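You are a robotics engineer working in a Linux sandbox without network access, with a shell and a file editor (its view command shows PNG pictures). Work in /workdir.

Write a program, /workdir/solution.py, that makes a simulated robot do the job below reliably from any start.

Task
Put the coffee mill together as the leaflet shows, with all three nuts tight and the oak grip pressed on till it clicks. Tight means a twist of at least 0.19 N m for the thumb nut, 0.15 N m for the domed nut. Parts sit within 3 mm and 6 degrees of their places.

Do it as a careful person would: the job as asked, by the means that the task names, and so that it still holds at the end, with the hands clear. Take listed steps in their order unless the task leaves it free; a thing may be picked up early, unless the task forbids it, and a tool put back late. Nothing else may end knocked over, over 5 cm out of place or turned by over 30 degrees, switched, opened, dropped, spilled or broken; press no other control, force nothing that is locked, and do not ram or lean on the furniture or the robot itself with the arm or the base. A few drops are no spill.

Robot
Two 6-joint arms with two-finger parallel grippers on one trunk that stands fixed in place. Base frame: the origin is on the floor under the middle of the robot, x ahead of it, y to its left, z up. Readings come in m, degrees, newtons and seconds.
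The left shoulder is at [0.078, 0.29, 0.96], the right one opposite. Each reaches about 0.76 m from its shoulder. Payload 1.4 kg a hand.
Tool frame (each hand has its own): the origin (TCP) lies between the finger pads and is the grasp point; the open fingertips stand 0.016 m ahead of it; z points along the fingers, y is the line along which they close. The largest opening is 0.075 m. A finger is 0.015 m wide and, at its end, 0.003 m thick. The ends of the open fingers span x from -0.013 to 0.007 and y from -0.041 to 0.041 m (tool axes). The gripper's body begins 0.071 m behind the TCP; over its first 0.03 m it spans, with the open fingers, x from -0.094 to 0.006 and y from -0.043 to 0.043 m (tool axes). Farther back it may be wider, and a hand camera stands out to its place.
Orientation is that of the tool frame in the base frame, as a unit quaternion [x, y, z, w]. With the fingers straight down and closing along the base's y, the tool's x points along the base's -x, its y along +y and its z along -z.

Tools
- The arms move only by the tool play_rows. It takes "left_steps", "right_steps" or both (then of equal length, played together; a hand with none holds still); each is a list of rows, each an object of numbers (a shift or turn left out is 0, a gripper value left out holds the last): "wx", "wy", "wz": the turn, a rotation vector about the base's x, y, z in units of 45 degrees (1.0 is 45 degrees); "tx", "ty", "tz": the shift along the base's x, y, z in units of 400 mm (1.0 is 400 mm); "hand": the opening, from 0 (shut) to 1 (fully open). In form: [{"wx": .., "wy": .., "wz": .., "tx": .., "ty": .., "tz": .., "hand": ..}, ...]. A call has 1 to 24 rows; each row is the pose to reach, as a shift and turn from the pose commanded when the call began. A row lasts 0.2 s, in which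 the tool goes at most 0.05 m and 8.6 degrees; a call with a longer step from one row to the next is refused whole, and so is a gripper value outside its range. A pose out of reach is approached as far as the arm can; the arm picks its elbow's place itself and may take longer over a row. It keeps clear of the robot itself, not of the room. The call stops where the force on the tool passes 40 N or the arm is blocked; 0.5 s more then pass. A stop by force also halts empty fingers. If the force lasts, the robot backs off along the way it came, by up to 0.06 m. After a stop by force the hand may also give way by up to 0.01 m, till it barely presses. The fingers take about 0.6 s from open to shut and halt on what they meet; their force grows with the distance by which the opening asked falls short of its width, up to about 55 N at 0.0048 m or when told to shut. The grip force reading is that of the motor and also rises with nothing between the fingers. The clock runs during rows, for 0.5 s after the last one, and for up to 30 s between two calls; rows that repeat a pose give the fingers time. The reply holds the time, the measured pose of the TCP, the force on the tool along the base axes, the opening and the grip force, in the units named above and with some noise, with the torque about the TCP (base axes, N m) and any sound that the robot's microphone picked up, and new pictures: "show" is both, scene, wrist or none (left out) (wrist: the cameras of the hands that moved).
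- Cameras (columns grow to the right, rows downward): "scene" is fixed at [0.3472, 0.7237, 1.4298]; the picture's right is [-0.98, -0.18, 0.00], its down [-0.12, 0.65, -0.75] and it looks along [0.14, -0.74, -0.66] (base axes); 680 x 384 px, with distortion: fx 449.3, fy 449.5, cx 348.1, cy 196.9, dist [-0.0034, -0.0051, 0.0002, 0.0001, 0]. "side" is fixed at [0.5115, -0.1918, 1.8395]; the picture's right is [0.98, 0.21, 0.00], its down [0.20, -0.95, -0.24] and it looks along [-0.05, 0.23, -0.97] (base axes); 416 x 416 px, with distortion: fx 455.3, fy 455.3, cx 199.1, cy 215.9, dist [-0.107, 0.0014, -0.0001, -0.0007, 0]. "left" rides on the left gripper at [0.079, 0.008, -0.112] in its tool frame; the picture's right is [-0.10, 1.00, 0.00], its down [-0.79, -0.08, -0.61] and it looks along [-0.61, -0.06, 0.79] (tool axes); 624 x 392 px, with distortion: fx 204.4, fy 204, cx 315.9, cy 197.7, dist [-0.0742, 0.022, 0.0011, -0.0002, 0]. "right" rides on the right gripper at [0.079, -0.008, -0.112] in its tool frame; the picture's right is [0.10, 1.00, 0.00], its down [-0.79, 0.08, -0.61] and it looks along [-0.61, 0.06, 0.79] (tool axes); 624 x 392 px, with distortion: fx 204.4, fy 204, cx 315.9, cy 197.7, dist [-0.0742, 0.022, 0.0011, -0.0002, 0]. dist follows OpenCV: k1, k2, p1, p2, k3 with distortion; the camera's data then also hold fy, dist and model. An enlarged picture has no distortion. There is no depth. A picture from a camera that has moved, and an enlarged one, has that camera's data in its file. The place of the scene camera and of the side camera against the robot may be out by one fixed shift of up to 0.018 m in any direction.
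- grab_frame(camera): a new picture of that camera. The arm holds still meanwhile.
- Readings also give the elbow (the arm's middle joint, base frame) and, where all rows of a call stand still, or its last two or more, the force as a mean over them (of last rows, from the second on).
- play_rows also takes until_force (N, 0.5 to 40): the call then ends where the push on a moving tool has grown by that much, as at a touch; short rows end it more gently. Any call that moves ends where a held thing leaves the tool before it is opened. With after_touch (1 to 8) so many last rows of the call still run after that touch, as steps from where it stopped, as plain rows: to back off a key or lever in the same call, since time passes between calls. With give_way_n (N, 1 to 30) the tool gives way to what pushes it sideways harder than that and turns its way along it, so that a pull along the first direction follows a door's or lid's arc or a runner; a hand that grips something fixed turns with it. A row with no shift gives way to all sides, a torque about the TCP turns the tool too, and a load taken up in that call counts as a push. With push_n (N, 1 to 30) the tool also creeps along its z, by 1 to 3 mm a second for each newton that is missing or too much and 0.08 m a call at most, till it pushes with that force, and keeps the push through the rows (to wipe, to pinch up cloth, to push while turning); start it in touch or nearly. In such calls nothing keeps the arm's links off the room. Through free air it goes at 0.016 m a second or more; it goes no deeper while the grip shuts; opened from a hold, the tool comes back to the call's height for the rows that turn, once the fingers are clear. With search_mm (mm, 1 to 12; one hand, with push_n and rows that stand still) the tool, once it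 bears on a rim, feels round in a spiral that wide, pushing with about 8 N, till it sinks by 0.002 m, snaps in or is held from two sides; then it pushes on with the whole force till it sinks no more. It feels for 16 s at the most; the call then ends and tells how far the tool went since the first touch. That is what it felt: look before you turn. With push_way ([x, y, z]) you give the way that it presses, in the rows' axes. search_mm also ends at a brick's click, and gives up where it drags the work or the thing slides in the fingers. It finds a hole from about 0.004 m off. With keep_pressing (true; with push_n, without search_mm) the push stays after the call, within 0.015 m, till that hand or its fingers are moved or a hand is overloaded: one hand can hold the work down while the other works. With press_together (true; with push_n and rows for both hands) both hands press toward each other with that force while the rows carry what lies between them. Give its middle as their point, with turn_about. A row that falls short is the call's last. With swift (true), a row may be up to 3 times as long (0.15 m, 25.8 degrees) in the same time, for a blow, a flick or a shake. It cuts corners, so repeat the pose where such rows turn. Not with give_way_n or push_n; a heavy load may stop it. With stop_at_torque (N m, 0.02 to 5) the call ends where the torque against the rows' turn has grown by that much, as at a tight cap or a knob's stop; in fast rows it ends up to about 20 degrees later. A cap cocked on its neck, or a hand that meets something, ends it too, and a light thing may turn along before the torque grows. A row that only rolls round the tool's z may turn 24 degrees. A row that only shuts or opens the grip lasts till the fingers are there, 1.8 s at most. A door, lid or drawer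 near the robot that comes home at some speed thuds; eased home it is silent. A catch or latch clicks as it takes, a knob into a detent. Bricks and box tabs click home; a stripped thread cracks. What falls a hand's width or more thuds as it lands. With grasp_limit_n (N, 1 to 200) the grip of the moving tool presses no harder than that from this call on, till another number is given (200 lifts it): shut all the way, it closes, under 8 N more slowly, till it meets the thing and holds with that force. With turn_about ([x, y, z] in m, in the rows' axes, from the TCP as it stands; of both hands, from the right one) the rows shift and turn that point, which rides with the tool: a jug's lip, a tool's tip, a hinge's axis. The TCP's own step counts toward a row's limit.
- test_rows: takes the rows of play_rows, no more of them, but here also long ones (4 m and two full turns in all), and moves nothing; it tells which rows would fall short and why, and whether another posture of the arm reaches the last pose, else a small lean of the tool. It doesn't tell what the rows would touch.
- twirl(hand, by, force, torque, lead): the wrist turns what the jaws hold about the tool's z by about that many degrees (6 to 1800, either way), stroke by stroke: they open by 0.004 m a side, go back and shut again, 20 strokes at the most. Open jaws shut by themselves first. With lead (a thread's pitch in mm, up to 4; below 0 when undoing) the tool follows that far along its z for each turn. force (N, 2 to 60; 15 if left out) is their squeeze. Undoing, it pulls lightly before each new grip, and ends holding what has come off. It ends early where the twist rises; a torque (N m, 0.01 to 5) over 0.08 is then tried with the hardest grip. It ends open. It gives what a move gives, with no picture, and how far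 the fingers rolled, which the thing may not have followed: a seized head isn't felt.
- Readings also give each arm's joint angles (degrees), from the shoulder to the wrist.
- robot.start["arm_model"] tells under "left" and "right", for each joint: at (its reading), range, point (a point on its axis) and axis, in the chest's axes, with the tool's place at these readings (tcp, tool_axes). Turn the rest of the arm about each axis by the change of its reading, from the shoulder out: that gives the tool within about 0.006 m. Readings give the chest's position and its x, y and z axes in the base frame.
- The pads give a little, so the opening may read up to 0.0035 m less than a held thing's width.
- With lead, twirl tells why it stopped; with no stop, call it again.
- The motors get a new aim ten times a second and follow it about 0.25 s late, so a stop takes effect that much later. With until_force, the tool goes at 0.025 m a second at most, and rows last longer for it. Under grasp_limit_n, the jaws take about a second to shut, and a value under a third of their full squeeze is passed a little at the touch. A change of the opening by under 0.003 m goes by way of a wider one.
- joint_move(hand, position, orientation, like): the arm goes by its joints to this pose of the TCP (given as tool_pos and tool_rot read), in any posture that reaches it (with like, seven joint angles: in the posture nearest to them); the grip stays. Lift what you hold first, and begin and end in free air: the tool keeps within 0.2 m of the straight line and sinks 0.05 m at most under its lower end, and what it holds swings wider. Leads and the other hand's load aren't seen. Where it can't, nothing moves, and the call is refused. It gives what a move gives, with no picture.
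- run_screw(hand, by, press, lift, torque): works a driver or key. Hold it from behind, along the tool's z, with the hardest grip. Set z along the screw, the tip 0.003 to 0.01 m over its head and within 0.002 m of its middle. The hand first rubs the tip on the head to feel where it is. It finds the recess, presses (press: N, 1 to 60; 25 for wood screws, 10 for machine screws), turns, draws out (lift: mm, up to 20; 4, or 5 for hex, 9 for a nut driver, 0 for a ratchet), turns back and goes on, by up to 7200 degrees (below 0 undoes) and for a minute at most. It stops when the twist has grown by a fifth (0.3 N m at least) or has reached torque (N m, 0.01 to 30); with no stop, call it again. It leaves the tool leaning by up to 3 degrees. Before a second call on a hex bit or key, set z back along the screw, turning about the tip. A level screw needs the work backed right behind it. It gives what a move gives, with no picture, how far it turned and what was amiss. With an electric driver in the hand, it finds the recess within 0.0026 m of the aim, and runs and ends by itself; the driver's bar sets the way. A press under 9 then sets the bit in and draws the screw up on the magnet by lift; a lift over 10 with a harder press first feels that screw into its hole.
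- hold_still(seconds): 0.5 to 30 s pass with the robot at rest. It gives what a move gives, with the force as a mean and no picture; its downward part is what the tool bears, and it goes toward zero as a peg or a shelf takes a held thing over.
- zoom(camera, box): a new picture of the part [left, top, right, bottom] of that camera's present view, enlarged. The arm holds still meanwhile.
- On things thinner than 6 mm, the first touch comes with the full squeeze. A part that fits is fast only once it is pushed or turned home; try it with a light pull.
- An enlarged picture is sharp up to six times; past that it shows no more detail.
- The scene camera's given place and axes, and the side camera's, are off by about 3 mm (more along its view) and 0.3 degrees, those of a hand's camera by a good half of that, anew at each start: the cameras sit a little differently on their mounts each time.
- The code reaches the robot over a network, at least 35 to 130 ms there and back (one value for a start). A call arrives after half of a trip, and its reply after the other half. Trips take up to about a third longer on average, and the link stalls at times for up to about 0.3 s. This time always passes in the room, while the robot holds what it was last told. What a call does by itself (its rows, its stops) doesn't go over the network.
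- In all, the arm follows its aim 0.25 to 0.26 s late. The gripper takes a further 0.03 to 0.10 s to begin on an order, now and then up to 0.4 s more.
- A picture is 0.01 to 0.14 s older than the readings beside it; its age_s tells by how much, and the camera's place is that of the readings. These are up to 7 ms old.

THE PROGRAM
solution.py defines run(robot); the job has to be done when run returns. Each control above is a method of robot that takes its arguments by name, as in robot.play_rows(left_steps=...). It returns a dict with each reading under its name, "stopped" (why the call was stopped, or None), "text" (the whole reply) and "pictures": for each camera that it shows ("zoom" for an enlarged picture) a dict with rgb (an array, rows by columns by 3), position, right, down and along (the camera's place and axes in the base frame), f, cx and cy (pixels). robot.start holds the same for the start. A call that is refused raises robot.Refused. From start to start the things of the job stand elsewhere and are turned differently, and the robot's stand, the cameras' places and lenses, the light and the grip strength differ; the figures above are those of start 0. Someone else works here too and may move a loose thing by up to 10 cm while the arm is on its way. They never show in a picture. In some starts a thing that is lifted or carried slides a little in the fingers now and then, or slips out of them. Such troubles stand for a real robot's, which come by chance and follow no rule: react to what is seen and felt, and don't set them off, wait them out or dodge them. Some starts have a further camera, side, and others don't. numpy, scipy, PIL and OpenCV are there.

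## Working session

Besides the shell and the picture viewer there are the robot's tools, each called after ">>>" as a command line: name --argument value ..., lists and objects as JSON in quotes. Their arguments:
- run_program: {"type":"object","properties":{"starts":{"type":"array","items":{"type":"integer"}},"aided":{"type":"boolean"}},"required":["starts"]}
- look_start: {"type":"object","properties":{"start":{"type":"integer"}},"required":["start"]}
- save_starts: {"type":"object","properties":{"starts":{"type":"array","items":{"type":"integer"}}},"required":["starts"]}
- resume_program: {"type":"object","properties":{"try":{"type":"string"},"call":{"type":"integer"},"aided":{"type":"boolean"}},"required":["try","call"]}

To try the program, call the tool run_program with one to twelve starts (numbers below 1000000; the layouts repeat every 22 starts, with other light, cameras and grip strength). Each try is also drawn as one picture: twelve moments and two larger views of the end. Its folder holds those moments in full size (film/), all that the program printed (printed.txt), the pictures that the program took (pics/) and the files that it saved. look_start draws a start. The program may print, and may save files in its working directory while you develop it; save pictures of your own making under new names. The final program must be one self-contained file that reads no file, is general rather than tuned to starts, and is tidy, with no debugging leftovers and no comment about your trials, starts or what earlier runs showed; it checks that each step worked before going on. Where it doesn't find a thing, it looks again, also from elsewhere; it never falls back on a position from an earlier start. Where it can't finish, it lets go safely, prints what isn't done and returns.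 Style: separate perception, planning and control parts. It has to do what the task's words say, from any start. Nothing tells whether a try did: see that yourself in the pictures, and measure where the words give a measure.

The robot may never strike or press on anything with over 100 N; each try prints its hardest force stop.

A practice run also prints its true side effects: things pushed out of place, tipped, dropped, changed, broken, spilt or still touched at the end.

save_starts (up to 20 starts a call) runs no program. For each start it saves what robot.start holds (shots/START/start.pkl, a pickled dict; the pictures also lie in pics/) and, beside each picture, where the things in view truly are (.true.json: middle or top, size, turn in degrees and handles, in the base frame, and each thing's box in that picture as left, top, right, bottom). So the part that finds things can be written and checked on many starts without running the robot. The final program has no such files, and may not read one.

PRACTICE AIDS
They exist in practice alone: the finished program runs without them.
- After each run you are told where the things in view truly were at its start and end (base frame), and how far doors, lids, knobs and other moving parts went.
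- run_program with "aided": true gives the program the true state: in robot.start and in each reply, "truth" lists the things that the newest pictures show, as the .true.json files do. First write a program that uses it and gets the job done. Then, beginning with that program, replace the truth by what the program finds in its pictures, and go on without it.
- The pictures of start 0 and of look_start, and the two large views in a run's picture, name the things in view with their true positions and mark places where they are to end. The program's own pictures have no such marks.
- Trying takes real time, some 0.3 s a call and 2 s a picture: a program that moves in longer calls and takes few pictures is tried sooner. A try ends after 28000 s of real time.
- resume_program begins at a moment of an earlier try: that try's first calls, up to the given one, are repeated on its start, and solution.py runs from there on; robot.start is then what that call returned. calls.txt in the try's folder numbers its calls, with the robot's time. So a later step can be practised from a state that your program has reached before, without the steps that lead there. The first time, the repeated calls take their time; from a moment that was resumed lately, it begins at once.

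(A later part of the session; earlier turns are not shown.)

```bash
cd /workdir; sed -n 1,509p src/f_detect.py
```

```text
from e_calib import *


# ======================================================================================
# Perception: the table and what stands on it
# ======================================================================================

class Grid:
    """Square cells over a part of the table: rows run along x, columns along y."""

    def __init__(self, low, high, cell):
        self.low, self.high, self.cell = np.array(low, float), np.array(high, float), cell
        self.shape = tuple(np.ceil((np.array(high) - low) / cell).astype(int))

    def index(self, points):
        cells = np.rint((points[..., :2] - self.low) / self.cell).astype(int)
        return np.clip(cells[..., 0], 0, self.shape[0] - 1), np.clip(cells[..., 1], 0, self.shape[1] - 1)

    def place(self, row, column):
        return self.low + self.cell * np.stack([row, column], -1)

    def paint(self, image, points, value):
        """Raise the image to the value over the convex hull of the points."""
        cells = np.stack(self.index(points), -1)
        (a, b), (c, d) = cells.min(0), cells.max(0) + 1
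        mask = np.zeros((c - a, d - b), np.uint8)
        cv2.fillConvexPoly(mask, cv2.convexHull((cells - [a, b])[:, ::-1].astype(np.int32)), 1)
        np.maximum(image[a:c, b:d], value, out=image[a:c, b:d], where=mask > 0)

    def rectify(self, view, image, height):
        """An image of the view as it lies on the level plane at that height; zero outside of it."""
        K = np.array([[view.f, 0, view.centre[0]], [0, view.f, view.centre[1]], [0, 0, 1]])
        H = K @ view.pose.R.T @ np.c_[[0, self.cell, 0], [self.cell, 0, 0], [*self.low, height] - view.pose.p]
        flat = cv2.warpPerspective(image, H, self.shape[::-1], flags=cv2.INTER_LINEAR | cv2.WARP_INVERSE_MAP)
        rows, columns = np.ogrid[:self.shape[0], :self.shape[1]]
        flat[H[2, 0] * columns + H[2, 1] * rows + H[2, 2] < 0.05] = 0
        return flat


FLOOR = Grid((0.0, -0.7), (1.0, 0.8), 2 * MM)
BENCH = Grid((0.1, -0.62), (0.88, 0.62), 1.5 * MM)


def disc(radius):
    return cv2.getStructuringElement(cv2.MORPH_ELLIPSE, (2 * radius + 1,) * 2)


def tint(rgb):
    """Colour without brightness, and brightness, as logarithms."""
    r, g, b = np.moveaxis(np.log(np.maximum(rgb, 0, dtype=np.float32) + 6), -1, 0)
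    return np.stack([r - g, b - g, g], -1)


class Layers:
    """The mean of the edges that many views show, as they lie on level planes over a grid.

    An edge stays sharp only on the plane at its own height."""

    HEIGHTS = np.r_[0:60:4, LID] * MM

    def __init__(self, views, grid):
        self.grid = grid
        sums = np.zeros((len(self.HEIGHTS), *grid.shape, 3), np.float32)
        for view in views:
            self.add(view, sums)
        self.fields = {1: [layer[..., :2] / (layer[..., 2:] + 0.05) for layer in sums]}

    def add(self, view, sums):
        grid, eye, drop = self.grid, view.pose.p[:2], view.pose.p[2] - TABLE
        rays = view.rays(view.size * np.array([*product((0, 0.5, 1), repeat=2)]))
        shown = eye + drop * rays[:, :2] / np.maximum(-rays[:, 2:], 0.5)
        low, high = np.maximum(shown.min(0), grid.low - 0.1), np.minimum(shown.max(0), grid.high + 0.1)
        if (high - low).min() < 0.03:
            return
        own = Grid(low, high, grid.cell)
        free = cv2.erode(own.rectify(view, free_mask(view), TABLE), disc(2), borderValue=0) == 255
        sharp = view.f * drop / (((own.place(*np.indices(own.shape)) - eye) ** 2).sum(-1) + drop ** 2)
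        weight = (free * np.minimum(sharp / 700, 1) ** 2).astype(np.float32)[..., None]
        edges = np.dstack([edge_field(own.rectify(view, view.rgb, TABLE)) * weight, weight])
        for layer, height in zip(sums, self.HEIGHTS):
            k = drop / (drop - height)
            (a, c), (b, d) = grid.index(eye + (np.array([low, high]) - eye) / k)
            row, column = (eye + k * (grid.place(a, b) - eye) - low) / grid.cell
            if a < c and b < d:
                layer[a:c, b:d] += cv2.warpAffine(edges, np.array([[k, 0, column], [0, k, row]]), (d - b, c - a),
                                                  flags=cv2.INTER_LINEAR | cv2.WARP_INVERSE_MAP)

    def coarse(self, k):
        if k not in self.fields:
            self.fields[k] = [cv2.GaussianBlur(field, (0, 0), 0.45 * k)[::k, ::k].copy() for field in self.fields[1]]
        return self.fields[k]

    def level_edges(self, body):
        """A body's level edges as seen from all round, and the plane that each lies on."""
        found = []
        for a in np.arange(7) * 2 * np.pi / 7:
            eye = 0.17 * heading(a) + 0.3 * UP
            rows = body.contour(eye)
            found.append(rows[(np.abs(rows[:, 5]) < 0.3) & ~body.shape.hides(body.pose.local(rows[:, :3]), body.pose.local(eye))])
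        rows = np.concatenate(found)
        apart = np.abs(rows[:, 2:3] - self.HEIGHTS)
        near = apart.min(1) < 4 * MM
        return rows[near], apart.argmin(1)[near]

    def matches(self, body, turns, count):
        """The likeliest poses of a body, which is given at the origin and looks the same in so many turns."""
        rows, planes = self.level_edges(body)
        radius = np.linalg.norm(rows[:, :2], axis=1).max()
        k = 1 + int(radius / 0.04) * (turns < Kind.ROUND)
        cell, fields = k * self.grid.cell, self.coarse(k)
        half = int(radius / cell) + 2
        steps = 1 if turns == Kind.ROUND else int(2 * np.pi / turns * radius / cell / 2) + 1
        best, yaws = np.zeros((2, *fields[0].shape[:2]), np.float32)
        for yaw in np.arange(steps) / steps * 2 * np.pi / turns:
            pixels = (rows[:, :3] @ rot_z(yaw).T)[:, 1::-1] / cell + half
            twice = 2 * (np.arctan2(rows[:, 4], rows[:, 3]) + yaw)
            values = np.c_[np.cos(twice), -np.sin(twice)] * rows[:, 6:] / rows[:, 6].sum()
            score = sum(cv2.matchTemplate(fields[i], splat(pixels[planes == i], values[planes == i], (2 * half,) * 2), cv2.TM_CCORR)
                        for i in np.unique(planes) if rows[planes == i, 6].sum() > 0.04 * rows[:, 6].sum())
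            score = np.pad(score, half)
            yaws[score > best] = yaw
            np.maximum(best, score, out=best)
        peaks = np.argwhere((best == cv2.dilate(best, disc(5))) & (best > 0))
        peaks = peaks[np.argsort(-best[tuple(peaks.T)])[:count]]
        return [upright([*self.grid.place(k * row, k * column), TABLE], yaws[row, column]) @ body.pose for row, column in peaks]


def best_views(views, body, others, count):
    """The views that show a body largest and least hidden, each from another place."""
    points = body.pose(body.shape.skin[::len(body.shape.skin) // 20 + 1])
    sizes = [view.scale(body.centre) * view.inside(view.project(points), 2).mean() ** 2 for view in views]
    worth = [(sizes[i] * views[i].sees(points, others).mean() ** 2, views[i]) for i in np.argsort(sizes)[-4 * count:] if sizes[i]]
    chosen = []
    for size, view in sorted(worth, key=lambda pair: -pair[0]):
        if size > 200 and all(norm(view.pose.p - other.pose.p) > 0.01 for other in chosen):
            chosen.append(view)
    return chosen[:count]


def colour_errors(colour):
    return np.array([0.055, 0.05, 0.22]) + abs(colour[1]) * np.array([0.08, 0.15, 0])


def seen_tints(points, views, bodies):
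    tints = [np.zeros((0, 3))]
    for view in views:
        x, y = np.rint(view.project(points[view.sees(points, bodies)])).astype(int).T
        tints.append(tint(view.rgb[y, x]))
    return np.concatenate(tints)


def off_colour(points, colour, views, bodies):
    """By how many usual errors the colour at some points differs from a tint. Hidden points tell nothing."""
    tints = seen_tints(points, views, bodies)
    return norm((np.median(tints, axis=0) - colour) / colour_errors(colour)) if len(tints) > 8 else 2.5


def overlap(thing, other):
    """Whether two things would fill much of the same room."""
    small, large = sorted((thing, other), key=lambda thing: thing.shape.radius)
    points = large.pose.local(small.pose(small.shape.skin))
    corners = large.shape.corners
    within = ((points > corners.min(0) + 2 * MM) & (points < corners.max(0) - 2 * MM)).all(1)
    return within.mean() > 0.3 or norm(thing.centre - other.centre) < 8 * MM


def raise_heights(heights, bodies):
    for body in bodies:
        for solid in body.shape.solids:
            corners = body.pose(solid)
            FLOOR.paint(heights, corners, corners[:, 2].max())
    return heights


class Novelty:
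    """What the views show of a kind's colour where neither the table nor a known thing accounts for it.

    In an image for each view such pixels count 1, and those of the bare table -1."""

    GRID = Grid(BENCH.low, BENCH.high, 4 * MM)
    ATTITUDES = (ON_HEAD, ON_EDGE, ON_EDGE.T, rot_x(np.pi / 2), rot_x(-np.pi / 2))

    def __init__(self, kind, views, known, top):
        self.kind, self.known = kind, known
        self.top = cv2.erode(top.astype(np.uint8), disc(4), borderValue=0) > 0
        self.images = {view: self.image(view) for view in views}
        self.ground = cv2.erode(raise_heights(np.full(FLOOR.shape, TABLE, np.float32), known), disc(2))
        self.chance = np.random.default_rng(len(views))
        skin, bore = kind.shape.skin, np.linalg.norm(kind.shape.corners[:, :2], axis=1).min()
        self.skin = self.chance.permutation(skin[np.linalg.norm(skin[:, :2], axis=1) > bore - MM])[:70]

    def image(self, view):
        tints = tint(cv2.blur(view.rgb, (3, 3)))[..., :2]
        rays = view.rays(np.dstack(np.meshgrid(*map(np.arange, view.size))))
        free = ~silhouette(view, [CHEST, *view.riders], 4) & (rays[..., 2] < -0.45)
        over = free & self.top[FLOOR.index(view.pose.p + rays * (TABLE - view.pose.p[2]) / np.minimum(rays[..., 2:], -0.1))]
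        covers = [silhouette(view, [thing], 3) for thing in self.known]
        shown = over & ~np.any(covers, axis=0)
        if shown.sum() < 3000:
            return np.zeros(free.shape, np.float32)
        bare, own = (np.linalg.norm(tints - colour[:2], axis=-1) for colour in (np.median(tints[shown], axis=0), COLOURS[self.kind]))
        usual = np.where(over, bare, 0)
        for thing, cover in zip(self.known, covers):
            usual[cover] = np.minimum(usual[cover], np.linalg.norm(tints[cover] - COLOURS[thing.kind][:2], axis=-1) / 3)
        novel = cv2.morphologyEx((usual > own).astype(np.uint8), cv2.MORPH_OPEN, disc(1))
        return cv2.GaussianBlur(novel.astype(np.float32) - (free & (bare < np.minimum(own, 0.12))), (0, 0), 1.5)

    def seeds(self, count):
        """The middles of the spots on which most views agree."""
        grid, size = self.GRID, np.sort(np.ptp(self.kind.shape.corners, axis=0))
        levels, layers = TABLE + size[0] / 2 + np.array([0, 0.015, LID * MM]), []
        for level in levels:
            flats = np.array([grid.rectify(view, image, level) for view, image in self.images.items()])
            layer = np.maximum(flats.sum(0) / (np.abs(flats).sum(0) + 2), 0)
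            layers.append(cv2.GaussianBlur(layer, (0, 0), size[1] / 3 / grid.cell))
        best = np.max(layers, axis=0) * self.top[FLOOR.index(grid.place(*np.indices(grid.shape)))]
        peaks = np.argwhere((best == cv2.dilate(best, disc(6))) & (best > max(0.04, 0.3 * best.max())))
        return [np.array([*grid.place(row, column), levels[np.argmax(layers, axis=0)[row, column]]])
                for row, column in peaks[np.argsort(-best[tuple(peaks.T)])[:count]]]

    def support(self, points, views):
        """The mean of what the views count at the points (along the last axis but one)."""
        pixels = [view.project(points).astype(np.float32).reshape(-1, points.shape[-2], 2) for view in views]
        return np.mean([cv2.remap(self.images[view], xy, None, cv2.INTER_NEAREST).mean(1) for view, xy in zip(views, pixels)], axis=0)

    def evolve(self, seed, views, R, sway):
        """Let chance poses near an attitude, each lowered onto what lies beneath, strive for support. Returns the best."""
        shape, chance, count = self.kind.shape, self.chance, 200
        turns = Rotation.from_rotvec(np.outer(chance.uniform(0, 2 * np.pi, count), UP)) * Rotation.from_matrix(R)
        turns, places, worth = turns.as_matrix(), np.tile(seed, (count, 1)), np.full(count, -np.inf)
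        for size in np.geomspace(1, 0.07, 40):
            turned = Rotation.from_rotvec(chance.normal(0, 0.3 * size, (count, 3)) * [sway, sway, 1]).as_matrix() @ turns
            moved = places * [1, 1, 0] + chance.normal(0, (0.004 + shape.radius / 5) * size, (count, 3)) * [1, 1, 0]
            points = (self.skin - shape.centre) @ turned.transpose(0, 2, 1) + moved[:, None]
            moved[:, 2] = (self.ground[FLOOR.index(points)] - points[..., 2]).max(1)
            new = self.support(points + moved[:, None] * UP, views) - 30 * np.maximum(np.linalg.norm((moved - seed)[:, :2], axis=1) - shape.radius, 0)
            turns[new > worth], places[new > worth], worth = turned[new > worth], moved[new > worth], np.maximum(new, worth)
            order = np.argsort(worth)
            for values in (turns, places, worth):
                values[order[:20]] = values[order[-20:]]
        best = worth.argmax()
        return worth[best], Pose(places[best] - turns[best] @ shape.centre, turns[best])

    def poses(self):
        """Poses in which a thing of the kind may lie or lean at the likeliest spots."""
        kind, found, attitudes = self.kind, [], []
        for R in (*(rest.R for rest in kind.rests), *self.ATTITUDES):
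            if all(R[2] @ like.R @ other[2] < 0.98 for other in attitudes for like in kind.likes):
                attitudes.append(R)
        for seed in self.seeds(3):
            views = best_views(list(self.images), Body(kind.shape, Pose(seed - kind.shape.centre)), self.known, 6)
            bests = [self.evolve(seed, views, R, sway) for R in attitudes for sway in (0, 1) if views]
            found += [pose for worth, pose in bests if worth > max(0.1, 0.55 * max(worth for worth, _ in bests))]
            log('   novel', seed, [(round(float(worth), 2), round(pose.tilt / DEG)) for worth, pose in bests])
        return found

    def bears_out(self, thing):
        views = best_views(list(self.images), thing, self.known, 6)
        return float(self.support(thing.pose(self.skin), views)[0]) if views else 0.0


class Finder:
    """Finds parts in a set of views: the layers suggest places, the views themselves judge them.

    The doubt (mm) is that of the table's height as the views see it. Parts are expected on its top."""

    def __init__(self, views, grid, doubt, top):
        self.views, self.layers, self.doubt, self.top = views, Layers(views, grid), doubt, top

    def guesses(self, kind, known):
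        standing, *fallen = kind.rests
        if kind is SPINDLE:
            poses = [rack.pose @ hole for rack in known if rack.kind is RACK for hole in RACK_HOLES]
        else:
            poses = self.layers.matches(Body(kind.shape, standing), Kind.ROUND if kind is RING else kind.turns, 3 if kind is BOX else 12)
        if kind.shape.radius < 0.025:
            poses += self.layers.matches(Body(kind.shape, standing.moved(0.012 * UP)), kind.turns, 5)
        for rest in fallen:
            poses += self.layers.matches(Body(kind.shape, rest), 1, 5)
        return poses

    def judge(self, thing, known, play=(1.5, 1.5, 4)):
        """Fit a thing to the views, also in the turns that are easily mistaken. Returns how well it is borne out."""
        kind, shape = thing.kind, thing.shape
        near = [CHEST] + [other for other in known if norm(other.centre - thing.centre) < 0.25]
        views = best_views(self.views, thing, near, 10 if kind is BOX else 4)

        def colour_cost(pose):
            bodies = [Body(shape, pose), *near]
            cost = off_colour(pose(shape.skin[::len(shape.skin) // 150 + 1]), COLOURS[kind], views, bodies) ** 2
            return 0.015 * (cost + (off_colour(pose(FRONTS[kind]), BRASS, views, bodies) ** 2 if kind in FRONTS else 0))

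        def rated(pose):
            cov = spread([3, 3, self.doubt], np.array(play), lever=pose.p - pose(shape.centre))
            fit = Fit([Body(shape, pose)], cov, near).refine(views, 5 + int(min(play)) // 2, 3 + int(min(play)) // 4)
            return fit.merit - colour_cost(fit.pose), fit.pose

        if not views or colour_cost(thing.pose) > 0.5 + 0.5 * (kind in FRONTS):
            return 0.0
        merit, thing.pose = rated(thing.pose)
        if merit > 0.4 or kind in FRONTS:
            middle = Pose(shape.centre * (kind is CRANK))
            turns = {BOX: (0, 90, 180, 270), RING: range(0, 180, 12), CRANK: (0, 180)}.get(kind, ())
            merit, thing.pose = max([(merit, thing.pose)] + [
                rated(thing.pose @ middle @ upright((0, 0, 0), a * DEG) @ middle.inv()) for a in turns], key=lambda pair: pair[0])
        if kind is SPINDLE and thing.pose.tilt < 20 * DEG and any(
                rack.kind is RACK and norm(rack.pose.p - thing.pose.p) < rack.shape.radius for rack in known):
            return merit + 0.2
        around = np.array([thing.centre + (shape.radius + 0.012) * heading(a) for a in np.arange(0, 360, 15) * DEG])
        return merit - 0.4 * max(0.0, 0.7 - self.top[FLOOR.index(around)].mean())

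    def candidates(self, kind, known):
        things = [Thing(kind, pose) for pose in self.guesses(kind, known)]
        things = [thing for thing in things if not any(overlap(thing, other) for other in known)]
        for thing in things:
            thing.merit = self.judge(thing, known)
        return things

    def trust(self, thing):
        return thing.merit

    def find(self, kinds, known):
        """A thing for each entry of the kinds, as far as they are found. They compete for their places."""
        things = [thing for kind in dict.fromkeys(kinds) for thing in self.candidates(kind, known)]
        self.all = things
        things = [thing for thing in things if thing.merit > (0.3 if thing.shape.radius > 0.04 else 0.5)]
        places, worth, claims = [], np.zeros((len(kinds), len(things))), {}
        for thing in sorted(things, key=lambda thing: -thing.merit):
            place = next((k for k, first in enumerate(places) if overlap(thing, first)), len(places))
            if place == len(places):
                places.append(thing)
            for slot, kind in enumerate(kinds):
                if kind is thing.kind and not worth[slot, place]:
                    worth[slot, place], claims[slot, place] = self.trust(thing), thing
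        return [claims[pair] for pair in zip(*linear_sum_assignment(-worth ** 2)) if pair in claims]

    def find_all(self, kinds, known=()):
        """The same, from the large kinds to the small ones, which then know what hides them."""
        found = []
        for group in ((BOX,), (DRAWER, RACK, HOPPER), (BRIDGE, CRANK, SPINDLE), (RING, WHEEL, GRIP, NUT, COLLAR, DOME, SPRING, SPACER)):
            found += self.find([kind for kind in kinds if kind in group], [*known, *found])
        return found


class Seeker(Finder):
    """Finds parts that have gone astray in a known scene: however they lie, or in their seats."""

    def __init__(self, views, grid, scene):
        super().__init__(views, grid, 2, scene.top)
        self.scene = scene

    def leaning(self, kind, pose, known):
        thing = Thing(kind, pose)
        self.judge(thing, known, (6, 6, 6))
        thing.merit = self.judge(thing, known) - 0.04 * (kind.unrest(thing.pose) > 8 * DEG)
        return thing

    def wrong_side(self, thing, known):
        """How much speaks against the side that a thing is thought to show.

        The drawer hardly ever falls over, and only the top of the bridge has a brass bush."""
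        if thing.kind is not BRIDGE:
            return 0.4 * (thing.kind is DRAWER and thing.pose.tilt > 45 * DEG)
        views = best_views(self.views, thing, known, 4)
        top, under = (seen_tints(thing.pose(BUSH + z * MM * UP), views, [thing, *known])[:, 1] < BRASS[1] / 3 for z in (16.2, -0.2))
        return max(np.mean(np.r_[~top, under, 0]) - 0.3, 0)

    def oddness(self, thing, known, ground):
        """How much speaks against a pose: it is sunk into the table, borne by nothing, about to topple, or seen only once."""
        points = thing.pose(thing.shape.skin)
        gaps = points[:, 2] - ground[FLOOR.index(points)]
        feet = points[gaps < max(gaps.min(), 0) + 5 * MM]
        overhang = max(((thing.centre - feet) @ heading(a)).min() for a in np.arange(0, 360, 20) * DEG)
        amiss = np.array([TABLE - points[:, 2].min(), gaps.min(), overhang]) - 3 * MM
        return np.clip(15 * amiss, 0, [0.4, 0.2, 0.1]).sum() + 0.1 * (len(best_views(self.views, thing, known, 2)) < 2)

    def candidates(self, kind, known):
        things = super().candidates(kind, known)
        if kind in (BOX, RACK):
            return things
        novelty = Novelty(kind, self.views, known, self.top)
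        things += [self.leaning(kind, pose, known) for pose in novelty.poses()]
        if len(kind.middles) and len(kind.likes) == kind.turns:
            flip = Pose(2 * kind.middles[0] * UP, ON_HEAD)
            things += [self.leaning(kind, thing.pose @ flip, known) for thing in sorted(things, key=lambda thing: -thing.merit)[:3]]
        things = [thing for thing in things if thing.merit > 0.2]
        ground = cv2.dilate(raise_heights(np.full(FLOOR.shape, TABLE, np.float32), known), disc(2))
        for thing in things:
            thing.merit += 0.3 * min(novelty.bears_out(thing) - 0.4, 0.3) - 0.4 * self.wrong_side(thing, known) - self.oddness(thing, known, ground)
        things.sort(key=lambda thing: -thing.merit)
        for thing, other in product(things, things):
            if other.merit > thing.merit - 0.15 and overlap(thing, other) and not any(map(other.lies_like, (thing, *thing.rivals))):
                thing.rivals += (other,)
        for pose in self.scene.vacancies(kind):
            things.append(Thing(kind, pose))
            things[-1].merit = self.judge(things[-1], known) - 0.08
        return things

    def trust(self, thing):
        return thing.merit * 0.8 ** self.scene.doubts(thing)


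def table_top(views, things):
    """The cells of the floor grid on which the table's bare top shows, or a known thing stands."""
    seen, bare = np.zeros((2, *FLOOR.shape), np.float32)
    among = np.zeros(FLOOR.shape, np.uint8)
    FLOOR.paint(among, np.array([thing.pose.p for thing in things]), 1)
    for view in views:
        hidden = (FLOOR.rectify(view, free_mask(view), TABLE) < 255).astype(np.uint8)
        for thing in things:
            rays = thing.pose(thing.shape.corners) - view.pose.p
            FLOOR.paint(hidden, view.pose.p + rays * (TABLE - view.pose.p[2]) / rays[:, 2:], 1)
        free = cv2.dilate(hidden, disc(2)) == 0
        if among[free].sum() > 2000:
            colour = tint(FLOOR.rectify(view, cv2.blur(view.rgb, (3, 3)), TABLE))
            seen += free
            bare += free & (np.abs(colour - np.median(colour[free & (among > 0)], axis=0)) < [0.11, 0.11, 0.7]).all(-1)
    top = ((bare > 0.45 * seen) | (among > seen)).astype(np.uint8)
    for thing in things:
        FLOOR.paint(top, thing.pose(thing.shape.corners), 1)
    return cv2.morphologyEx(cv2.morphologyEx(top, cv2.MORPH_CLOSE, disc(5)), cv2.MORPH_OPEN, disc(8)) > 0


def strange_heights(spots, things):
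    """The heights of the chest, and of whatever else the spots show above the table."""
    heights = np.full(FLOOR.shape, TABLE, np.float32)
    spots = spots[(spots[:, 2] > TABLE + 0.015) & (spots[:, 0] > 0.3) & (spots[:, :2] < [0.99, 0.79]).all(1)]
    for thing in things:
        corners, local = thing.shape.corners, thing.pose.local(spots)
        spots = spots[((local < corners.min(0) - 0.02) | (local > corners.max(0) + 0.02)).any(1)]
    for spot in spots:
        near = spots[np.linalg.norm(spots - spot, axis=1) < 0.04]
        if len(near) > 2:
            FLOOR.paint(heights, near, np.median(near[:, 2]))
    FLOOR.paint(heights, CHEST.shape.corners, CHEST.shape.corners[:, 2].max())
    return cv2.dilate(heights, disc(4))


class Scene:
    """What is known of the table: its things, and which of them have their seats in the mill so far."""

    def __init__(self, things, top, strange):
        self.things, self.top, self.strange = [], top, strange
        self.seated, self.forgotten = {}, []
        self.adopt(things)
        self.box = self.first(BOX)

    @property
    def mill(self):
        return [self.box, *self.seated.values()]

    def first(self, kind):
        return next(thing for thing in self.things if thing.kind is kind)

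    def loose(self, kind=None):
        mill = self.mill
        return [thing for thing in self.things if thing not in mill and kind in (None, thing.kind)]

    def without(self, *things):
        return [thing for thing in self.things if thing not in things]

    def forget(self, thing):
        self.things = self.without(thing)
        self.seated = {seat: part for seat, part in self.seated.items() if part is not thing}
        self.forgotten.append(thing)

    def doubts(self, thing):
        """How often such a thing was looked for in vain at its place. That counts less if it was thought to lie otherwise."""
        return sum(1 if other.lies_like(thing) else 0.5 for other in self.forgotten
                   if other.kind is thing.kind and norm(other.centre - thing.centre) < 0.008)

    def vacancies(self, kind):
        """The poses in which a part of this kind would rest in the next empty seat."""
        seat = next((seat for seat in SEATS if seat not in self.seated), SEATS[-1])
        turns = range(4 if kind is CRANK else 1) if seat.kind is kind else ()
        return [self.box.pose @ upright([*seat.pose.p[:2], seat.rest], k * np.pi / 2) for k in turns]

    def missing(self):
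        """A kind for each part whose place is not known."""
        return [kind for kind in KINDS for _ in range(kind.count - sum(thing.kind is kind for thing in self.things))]

    def adopt(self, found):
        """Take in things that were found; of too many of a kind, the least sure ones go."""
        for thing in found:
            for other in (thing, *thing.rivals):
                other.pose = self.resting(other)
        ranked = sorted(self.things + found, key=lambda thing: -thing.merit)
        self.things = [thing for kind in KINDS for thing in [other for other in ranked if other.kind is kind][:kind.count]]

    @staticmethod
    def on_table(thing):
        """The pose of a thing at rest on the table; the spindle stands only in its rack."""
        return thing.kind.settled(thing.pose, TABLE + RACK_HOLES[0].p[2] * (thing.kind is SPINDLE and thing.pose.tilt < 20 * DEG))

    def resting(self, thing):
        """The pose of a thing at rest: on the table, on what it was seen to stand on, or leaning as it was seen."""
        skin = thing.pose(thing.shape.skin)
        lowest = skin[:, 2].min()
        if thing.kind is SPINDLE and thing.pose.tilt < 20 * DEG and lowest < TABLE + 0.02:
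            return self.on_table(thing)
        if thing.kind.unrest(thing.pose) > np.clip(3 * MM / thing.shape.radius, 3 * DEG, 8 * DEG):
            return thing.pose.moved(max(TABLE - lowest, 0) * UP)
        ground = np.median(raise_heights(np.full(FLOOR.shape, TABLE, np.float32), self.things)[FLOOR.index(skin)])
        return thing.kind.settled(thing.pose, next((level for level in (ground, TABLE) if abs(lowest - level) < 7 * MM), max(lowest, TABLE)))

    def move_mill(self, pose):
        change = pose @ self.box.pose.inv()
        for thing in self.mill:
            thing.pose = pose if thing is self.box else change @ thing.pose
```

```bash
cd /workdir; sed -n 1,420p src/g_plan.py
```

```text
from f_detect import *


# ======================================================================================
# Planning
# ======================================================================================

SPARE = 12 * MM
NEVER = np.inf
PARK = (-35, -5, 88, 82, 0, 0)


@cache
def hand_skin(opening_mm):
    parts = [*gripper(Pose(), opening_mm * MM), Body(CAMERA, Pose())]
    return np.concatenate([body.pose(body.shape.skin) for body in parts])


class Relief:
    """How high things stand over each cell of the table, widened by a tight and by a loose margin."""

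    def __init__(self, scene, bodies):
        self.heights = raise_heights(scene.strange.copy(), bodies)
        self.tight, self.loose = cv2.dilate(self.heights, disc(1)), cv2.dilate(self.heights, disc(5))

    def room(self, points):
        """The least height of the points above the tight relief, and above what the loose one adds to the table."""
        cells = FLOOR.index(points)
        loose = self.loose[cells]
        return (points[:, 2] - self.tight[cells]).min(), np.where(loose > TABLE + MM, points[:, 2] - loose, 1).min()

    def heightened(self, rise):
        """The same with everything on the table taller by the rise."""
        other = copy(self)
        other.tight, other.loose = (heights + rise * (heights > TABLE + MM) for heights in (self.tight, self.loose))
        return other

    def hides(self, point, eye):
        ray = np.linspace(point, eye, 30)
        return (ray[:, 2] < self.heights[FLOOR.index(ray)]).any()


def limbs(arm, q):
    """Points along the underside of the forearm and the wrist."""
    _, points, axes = arm.model.chain(q + arm.calibration.bend(q))
    line = np.concatenate([np.linspace(points[2], points[3], 16), np.linspace(points[3], points[4], 6)])
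    return arm.calibration.foot(np.concatenate([line + k * axes[2] - 0.045 * UP for k in (-0.035, -0.012, 0.012, 0.035)]))


def figure(arm, q, opening_mm):
    """Points over an arm's hand, and along the middle of its links."""
    joints = arm.model.chain(q)[1][1:5]
    return KDTree(arm.calibration.tool(q)(hand_skin(opening_mm)[::2])), KDTree(np.linspace(joints[:-1], joints[1:], 12).reshape(-1, 3))


def apart(one, other):
    """Whether two such figures keep clear of each other."""
    return not any(a.count_neighbors(b, least) for (a, b), least in zip(product(one, other), (0.025, 0.065, 0.065, 0.115)))


def posture(arm, tool):
    """The joints for a tool pose and the cost of that posture."""
    q = arm.calibration.joints(tool)
    if q is None:
        return None, NEVER
    margin = np.minimum(q - arm.model.low, arm.model.high - q).min() / DEG
    if margin < 2.5 or q[2] < 19 * DEG:
        return None, NEVER
    return q, 0.4 * np.exp(-margin / 4) + max(0.0, 1 - q[2] / (55 * DEG)) ** 2 * 4 + 0.03 * q[5] ** 2


def rate(arm, tool, opening, relief, shifts=()):
    """The cost of having the hand at a pose, from which it must also reach by the shifts."""
    q, cost = posture(arm, tool)
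    for shift in shifts:
        if cost < NEVER:
            cost += 0.5 * posture(arm, tool.moved(shift))[1]
    if cost == NEVER:
        return NEVER
    hand = tool(hand_skin(round(opening / MM)))
    tight, loose = relief.room(np.r_[hand, limbs(arm, q)])
    if tight < MM or any(relief.room(hand + shift)[0] < MM for shift in shifts if shift[2] > 0):
        return NEVER
    return cost + 0.8 * np.clip(1 - loose / (8 * MM), 0, 1)


def standoff(body, tool):
    """The shift back along the fingers that takes them clear above a body."""
    rise = body.pose(body.shape.corners)[:, 2].max() - tool([0, 0, 0.017])[2] + 0.018
    return -tool.R[:, 2] * np.clip(rise / max(-tool.R[2, 2], 0.5), 0.04, 0.1)


def clasps(thing):
    """Rough grasps across a thing that is off its foot, with the fingers closing level where it is narrowest."""
    grasps, azimuths = [], np.arange(0, 180, 3)
    skin = thing.pose(thing.shape.skin) / MM
    for middle, depth in product(thing.pose(thing.kind.middles) / MM if thing.kind.upset(thing.pose) else (), (8, 1)):
        low = max(middle[2] - depth, TABLE / MM + 2.5)
        turned = [(skin[skin[:, 2] > low] - middle) @ rot_z(azimuth * DEG) for azimuth in azimuths]
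        spans = np.array([np.percentile(np.r_[0, points[np.abs(points[:, 0]) < 8, 1]], (0, 100)) for points in turned])
        widths = np.ptp(spans, axis=1)
        for k in [widths.argmin()] if thing.kind.turns > 2 else range(widths.argmin() % 10, len(azimuths), 10):
            if widths[k] < widths.min() + 1 < 62:
                x, y, _ = middle + spans[k].mean() * heading((azimuths[k] + 90) * DEG)
                grasps += pinches((x, y, low), widths[k], azimuths[k] + np.array(ALONG), (-40, -20, 0, 20, 40, 50), cost=0.8 - depth / 20)
    return [Grasp(thing.pose.inv() @ grasp.tool, grasp.width, grasp.cost, rough=True) for grasp in grasps]


def lifted(arm, q, level, skin):
    """Joints on the way from q until the skin lies above the level: straight up, then by shoulder and elbow."""
    path, tool = [q], arm.calibration.tool(q)
    straight = True
    while arm.calibration.tool(path[-1])(skin)[:, 2].min() < level and len(path) < 40:
        higher = posture(arm, tool.moved(UP * 0.015 * len(path)))[0] if straight else None
        straight = higher is not None and higher[2] > 32 * DEG
        rearing = np.clip(np.array([-15, 70]) * DEG - path[-1][1:3], -2.5 * DEG, 1.5 * DEG)
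        path.append(higher if straight else path[-1] + np.r_[0, rearing, 0, 0, 0])
    return path


def route(arm, goal, opening, relief, load, least):
    """Joints on a low way that takes the hand, and the load's points in its frame, clear over everything."""
    skin = hand_skin(round(opening / MM))
    skin = skin if load is None else np.r_[skin, load]
    for level in TABLE + np.arange(least, 0.34, 0.03):
        up, down = lifted(arm, arm.q, level, skin), lifted(arm, goal, level, skin)
        across = arm.between(up[-1], down[-1], 0.012)
        for i, q in enumerate(across):
            tight, loose = relief.room(np.r_[arm.calibration.tool(q)(skin), limbs(arm, q)])
            if min(tight, loose) < (0.014 if 0 < i < len(across) - 2 else 0.006):
                break
        else:
            return up[:0:-2][::-1] + down[:0:-2] + [goal]
    raise Trouble("the arm finds no free way")


def turning(nut, azimuth, rise=0.0):
    """The tool's pose round a nut, with the fingertips clear of what it is screwed down on."""
    return Pose(nut.pose.p + ((0.0225 if nut.kind is DOME else 0.0202) + rise) * UP, tool_turn(azimuth))


def azimuth_of(tool):
    return np.arctan2(*-tool.R[1::-1, 0])


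def longest_run(flags):
    """The slice of the longest unbroken row of true flags."""
    runs = ndimage.find_objects(ndimage.label(flags)[0])
    return max((run for run, in runs), key=lambda run: run.stop - run.start, default=slice(0, 0))


class Move:
    """An arm takes a thing by a grasp at one of its like poses and brings it to an end pose.

    With a grasp of no width, it draws the thing there under a fingertip."""

    def __init__(self, cost=NEVER, arm=None, thing=None, grasp=None, start=None, end=None):
        self.cost, self.arm, self.thing, self.grasp, self.start, self.end = cost, arm, thing, grasp, start, end


def cheapest(moves):
    return min((move for move in moves if move.cost < NEVER), key=lambda move: move.cost, default=Move())


class Planner:
    """Chooses arms, grasps and places."""

    LANE, TAKEN = 1, 2
    DRAWER_OUT, DRAWER_IN = Pose([0, -0.1855, LEDGE * MM]), Pose([0, -0.102, LEDGE * MM])

    def __init__(self, scene, arms):
        self.scene, self.arms = scene, arms
        self.shunned, self.site = [], None
        self.reserved = np.zeros(FLOOR.shape, np.uint8)

    def relief(self, *left_out):
        return Relief(self.scene, self.scene.without(*left_out))

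    def fixed(self):
        """The things that cannot be put aside."""
        return [thing for thing in self.scene.things if thing in self.scene.mill or thing.kind in (RACK, SPINDLE)]

    def box_site(self):
        return self.site or self.scene.box.pose

    def seat_of(self, thing):
        return next(seat for seat in SEATS if seat.kind is thing.kind and seat not in self.scene.seated)

    def later(self, thing, crowded):
        """The relief when a thing's turn comes, with or without the loose parts that are still there then."""
        turn = max(k for k, seat in enumerate(SEATS) if seat.kind is thing.kind)
        fitted = [seat for seat in SEATS[:turn] if seat.kind is not thing.kind]
        mill = [Body(BOX.shape, self.box_site())] + [Body(seat.kind.shape, self.box_site() @ seat.pose) for seat in fitted]
        left = [other for other in self.scene.loose() if other is not thing and all(other.kind is not seat.kind for seat in fitted)]
        return Relief(self.scene, mill + [other for other in left if crowded or other.kind in (RACK, SPINDLE)])

    def dislike(self, arm, tool):
        """How often an arm has failed near this pose."""
        return sum(other is arm and norm(tool.p - pose.p) < within and np.abs(tool.R - pose.R).max() < 0.2
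                   for other, pose, within in self.shunned)

    def shun(self, arm, tool, within=0.02):
        self.shunned.append((arm, tool, within))

    def taking(self, arm, thing, grasp, pose, relief):
        """The best of the like poses at which to take or leave a thing that stands at the pose."""
        moves, most_slant = [], 0.3 if thing.kind is HOPPER or thing.kind.turns == Kind.ROUND and not grasp.rough else 0.55
        for like in thing.kind.alike(pose):
            tool = like @ grasp.tool
            slant = max(abs(tool.R[2, 1]) - (0.55 if thing.kind is HOPPER else 0.13), 0)
            if tool.R[2, 2] < -0.4 and slant < most_slant:
                shifts = standoff(Body(thing.shape, pose), tool), 0.03 * UP
                cost = rate(arm, tool, grasp.width + SPARE, relief, shifts) + 1.2 * (1 + tool.R[2, 2]) + 4 * slant
                if cost < NEVER:
                    blind = relief.hides(pose(thing.shape.centre), tool(arm.calibration.given_mount.p) + shifts[0] / 2)
                    moves.append(Move(cost + grasp.cost + blind + self.dislike(arm, tool), arm, thing, grasp, like))
        return cheapest(moves)

    def takings(self, thing, relief):
        if any(0.007 < other.pose.p[2] - thing.pose.p[2] < 0.03 and norm((other.centre - thing.centre)[:2]) < thing.shape.radius
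               for other in self.scene.loose() if other.shape.radius < 0.025 > thing.shape.radius - 0.01):
            return []
        grasps = thing.kind.grasps + clasps(thing)
        if thing.pose(thing.shape.corners)[:, 2].min() > TABLE + 0.02:
            grasps += [Grasp(grasp.tool.moved(4 * MM * thing.pose.R[2]), grasp.width, grasp.cost + 1, rough=True) for grasp in grasps]
        moves = [self.taking(arm, thing, grasp, thing.pose, relief) for grasp in grasps for arm in self.arms]
        return sorted((move for move in moves if move.cost < NEVER), key=lambda move: move.cost)

    def places(self, seat, box):
        """The upright like poses of a seat. The crank goes on as the spindle's square stands."""
        if seat.kind is CRANK and SEATS[2] in self.scene.seated:
            return SPINDLE.alike(box @ seat.pose @ upright((0, 0, 0), (self.scene.box.pose.inv() @ self.scene.first(SPINDLE).pose).yaw))
        return seat.kind.alike(box @ seat.pose)[:seat.kind.turns]

    def seating(self, arm, grasp, seat, relief, box):
        """The best of the like poses at which to leave a part in its seat."""
        if seat.kind is DRAWER:
            tool = box @ self.DRAWER_IN @ grasp.tool
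            out = box.R @ (self.DRAWER_OUT.p - self.DRAWER_IN.p)
            cost = rate(arm, tool, grasp.width + 8 * MM, relief, [-0.05 * tool.R[:, 2], out + 0.03 * UP])
            if cost < NEVER:
                cost += rate(arm, tool.moved(out), grasp.width, relief) / 2 + 3 * (1 + tool.R[2, 2]) + self.dislike(arm, tool)
            return Move(cost, arm, grasp=grasp, end=box @ self.DRAWER_IN)
        moves = []
        for like in self.places(seat, box):
            tool = like.moved((seat.rest - seat.pose.p[2]) * UP) @ grasp.tool
            if tool.R[2, 2] > -0.4:
                continue
            rise = (seat.over + 0.014 - seat.rest) * UP
            cost = rate(arm, tool, grasp.width + 8 * MM, relief, [rise, standoff(Body(seat.kind.shape, like), tool)])
            moves.append(Move(2 * cost + 3 * (1 + tool.R[2, 2]) + self.dislike(arm, tool), arm, grasp=grasp, end=like))
        return cheapest(moves)

    def seatings(self, seat, relief, box=None):
        moves = [self.seating(arm, grasp, seat, relief, box or self.scene.box.pose)
                 for arm in self.arms for grasp in seat.kind.grasps if not grasp.rough]
        return sorted((move for move in moves if move.cost < NEVER), key=lambda move: move.cost)

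    def direct(self, thing, pose, seatings, relief):
        """The best move that brings a thing from the pose into its seat without putting it down."""
        best = Move()
        for seating in seatings:
            if seating.cost >= best.cost:
                break
            move = self.taking(seating.arm, thing, seating.grasp, pose, relief)
            move.cost, move.end = move.cost + seating.cost, seating.end
            best = cheapest([best, move])
        return best

    def space(self, relief, reserved=0):
        """How far each cell lies from anything that stands on the table, from its edge, or from reserved cells."""
        free = self.scene.top & (relief.heights < TABLE + MM) & (reserved == 0)
        return cv2.distanceTransform(free.astype(np.uint8), cv2.DIST_L2, 5) * FLOOR.cell

    def spots(self, thing, rests, relief, reserved, toward):
        """Free places on the table for a thing, the handiest first: the poses that it may have at each."""
        space = self.space(relief, reserved)
        edge = cv2.distanceTransform(self.scene.top.astype(np.uint8), cv2.DIST_L2, 5) * FLOOR.cell
        half = np.ptp(rests[-1](thing.shape.corners), axis=0)[:2] / 2
        rows, columns = np.mgrid[:FLOOR.shape[0]:8, :FLOOR.shape[1]:8].reshape(2, -1)
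        places, gap = FLOOR.place(rows, columns), space[rows, columns] - half.min()
        away = np.linalg.norm(places - toward.model.base[:2], axis=1)
        liking = (np.abs(away - 0.36) / 0.1 + np.linalg.norm(places - thing.pose.p[:2], axis=1) / 0.25
                  + np.exp(-(gap - half.max() + half.min()) / 0.03) + 3 * np.exp(-(edge[rows, columns] - half.min()) / 0.04))
        chosen = []
        for i in np.argsort(liking):
            if gap[i] < 0.012 or places[i, 0] < 0.2 or any(norm(places[i] - other) < 0.04 for other in chosen):
                continue
            poses = [upright([*places[i], TABLE], yaw) @ rest for rest in rests
                     for yaw in np.arange(0, 2 * np.pi / (1 if rest.tilt else thing.kind.turns) - 1e-6, np.pi / 6)]
            poses = [pose for pose in poses if space[FLOOR.index(pose(thing.shape.skin[::3]))].min() > 0.01]
            if poses:
                chosen.append(places[i])
                yield poses

    def onward(self, thing, pose, seatings, later):
        """The cost of seating a thing from a pose; where that takes further moves, a guess."""
        cost = self.direct(thing, pose, seatings[:12], later).cost
        if pose.tilt < 0.1 or thing.kind is SPINDLE:
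            return min(cost, 8 + 10 * norm(pose.p[:2] - seatings[0].arm.model.base[:2]))
        raising = [grasp for grasp in thing.kind.grasps if grasp.tool.R[2, 2] < -0.6]
        return min(cost, 20, 12 + cheapest(self.taking(arm, thing, grasp, pose, later) for arm in self.arms for grasp in raising).cost)

    def staging(self, thing, takings, relief, reserved=0, drop=2 * MM):
        """The best move that puts a thing down elsewhere, counting the cost of seating it from there."""
        if not takings:
            return Move()
        later = self.later(thing, True)
        seatings = self.seatings(self.seat_of(thing), self.later(thing, False), self.box_site()) or takings
        standing, *fallen = thing.kind.rests
        rests = fallen if thing.kind is SPINDLE else [standing] + (fallen + thing.kind.poises) * thing.kind.upset(thing.pose)
        rests = [rest for rest in rests if any((like @ taking.grasp.tool).R[2, 2] < -0.4 for taking in takings for like in thing.kind.alike(rest))]
        best, tried = Move(), 0
        reserved = (reserved | self.reserved) & (self.TAKEN if thing.kind is DRAWER else self.TAKEN | self.LANE)
        for poses in islice(self.spots(thing, rests, relief, reserved, seatings[0].arm), 60 * bool(rests)):
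            for pose in poses:
                first = Move()
                for taking in takings:
                    if taking.cost < first.cost:
                        leaving = self.taking(taking.arm, thing, taking.grasp, pose.moved(drop * UP), relief)
                        first = cheapest([first, Move(taking.cost + leaving.cost, taking.arm, thing, taking.grasp, taking.start, leaving.start)])
                if first.cost < best.cost:
                    onward = self.onward(thing, pose, seatings, later)
                    idle = onward > 8 and first.arm.load is None and norm(pose(thing.shape.centre) - thing.centre) < 0.04
                    first.cost += NEVER if idle else onward
                    best = cheapest([best, first])
            tried += best.cost < NEVER
            if tried > (3 if best.cost < 8 else 12):
                break
        return best

    def strokes(self, thing, relief):
        """The free shifts of a thing over the table, each with whether it can be grasped there."""
        skin, strokes = thing.pose(thing.shape.skin[::2]), []
        space = cv2.distanceTransform((relief.heights < skin[:, 2].min() + MM).astype(np.uint8), cv2.DIST_L2, 5) * FLOOR.cell
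        for way, length in product(np.arange(0, 360, 15) * DEG, (0.03, 0.055, 0.08)):
            shift = length * heading(way)
            if min(space[FLOOR.index(skin + share * shift)].min() for share in (0.3, 0.6, 1)) > 0.003:
                strokes.append((shift, any(self.taking(arm, thing, grasp, thing.pose.moved(shift), relief).cost < 4
                                           for grasp in thing.kind.grasps for arm in self.arms)))
        return strokes

    def handiest(self, thing, strokes, inward):
        """The few best of the strokes with their costs. They must make a thing graspable, or bring a far one inward."""
        options = []
        for shift, graspable in strokes:
            askew = np.arccos(np.clip(unit(shift) @ unit(inward), -1, 1))
            if graspable or askew < 48 * DEG and norm(inward) > 0.55:
                off = 1 - self.scene.top[FLOOR.index(thing.pose(thing.shape.skin) + shift)].mean()
                options.append((2.5 - 20 * max(shift @ unit(inward), 0) + min(2 * askew ** 2, 1.5) + 3 * off - 0.7 * graspable, shift))
        return sorted(options, key=lambda option: option[0])[:10]

    @staticmethod
    def bearings(thing, hold, shift):
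        """Where a fingertip may bear on a thing to shift it, with the costs: behind its edge or, if it is light, on its top."""
        along, across, up = ((thing.pose(thing.shape.skin) - hold) @ rot_z(np.arctan2(-shift[1], -shift[0]))).T
        edge = along[(np.abs(across) < 0.007) & (up > -0.005)].max(initial=0)
        return [(hold - (edge + 0.007) * unit(shift), 0)] + [(hold, 1)] * (thing.kind not in HOLDS)

    def raking(self, thing, relief):
        """The best stroke by which a fingertip, pressed on a thing, draws it to a handier place."""
        top = thing.pose(thing.shape.skin)[:, 2].max()
        holds = thing.pose(np.array(HOLDS[thing.kind]) * MM) if thing.kind in HOLDS else [[*thing.centre[:2], top]]
        tips = np.array([(x, y, 0.016) for x in (-0.007, 0.0055) for y in (-0.003, 0.003)])
        best, strokes = Move(), self.strokes(thing, relief)
        for (relief, risk), arm, hold in product(((relief.heightened(0.01), 0), (relief.heightened(0.003), 0.7)), self.arms, np.array(holds)):
            inward = (arm.model.base - hold) * [1, 1, 0]
            out = np.arctan2(*-inward[1::-1])
            for cost, shift in self.handiest(thing, strokes, inward):
                for (point, dislike), aside, lean, roll in product(self.bearings(thing, hold, shift), (0, -12, 12, -24, 24),
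                                                                   range(30, 73, 4), (-100, -75, 75, 100)):
                    total = cost + dislike + risk + (lean + abs(aside)) * DEG + 3 * norm(inward)
                    if total < best.cost:
                        R = tool_turn(out + aside * DEG, lean * DEG) @ rot_z(roll * DEG)
                        tool = Pose(point - R @ tips[(tips @ R[2]).argmin()], R)
                        total += self.dislike(arm, tool) + rate(arm, tool, 0, relief, [0.025 * UP, 0.003 * heading(out)]) / 2
                        if total < best.cost and all(rate(arm, tool.moved(share * shift), 0, relief) < NEVER for share in (1, 0.5)):
                            best = Move(total, arm, thing, Grasp(thing.pose.inv() @ tool, 0), thing.pose, thing.pose.moved(shift))
        return best

    def shifting(self, thing, relief, reserved=0):
        """The best move that carries a thing to a handier place."""
        takings = self.takings(thing, relief)
        moves = (self.staging(thing, takings, relief, reserved, drop) for drop in (0.002, 0.008)[:1 + thing.kind.upset(thing.pose)])
        return next((move for move in moves if move.arm), Move())

    def setting_down(self, arm):
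        """The best way to be rid of what an arm holds: on a free place, or else where it was taken."""
        held, relief = Move(0, arm, arm.load, Grasp(arm.hold.inv(), arm.opening + MM, rough=True)), self.relief(arm.load)
        back = self.taking(arm, arm.load, held.grasp, arm.origin.moved(2 * MM * UP), relief)
        back.end = back.start
        moves = (self.staging(arm.load, [held], relief, drop=drop) if drop else back for drop in (0.002, 0.008, None, 0.02))
        return next((move for move in moves if move.arm), Move())

    def trace(self, move):
        """The cells that the hand needs low over the table to start a move, and that a drawn thing passes."""
        cells = np.zeros(FLOOR.shape, np.uint8)
        for pose in (move.start, move.end) if move.grasp.width == 0 else (move.start,):
            points = (pose @ move.grasp.tool)(hand_skin(round((move.grasp.width + SPARE) / MM)))
            cells[FLOOR.index(points[points[:, 2] < TABLE + 0.052])] = self.TAKEN
            FLOOR.paint(cells, np.r_[move.start(move.thing.shape.corners), pose(move.thing.shape.corners)], self.TAKEN)
        return cv2.dilate(cells, disc(4))

    def next_move(self, seat):
        """The move that brings a part nearer to this seat, and whether it ends there."""
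        things = self.scene.loose(seat.kind)
        seatings = self.seatings(seat, self.relief(*things))
        if not seatings:
            raise Trouble(f"no arm reaches the place of the {seat.kind.name}")
        reliefs = [self.relief(thing) for thing in things]
        move = cheapest(self.direct(thing, thing.pose, seatings, relief) for thing, relief in zip(things, reliefs))
        if move.cost > seatings[0].cost + (NEVER if move.arm and seat.kind is SPINDLE else 2.5):
            other = cheapest(self.shifting(thing, relief) for thing, relief in zip(things, reliefs))
            if other.cost + 1.5 < move.cost:
                return other, False
        return move, True

    def lookout(self, arm, busy):
        """Joints from which an arm's camera sees the mill from the side, clear of the busy arm."""
        mill = self.scene.box.pose.p
```

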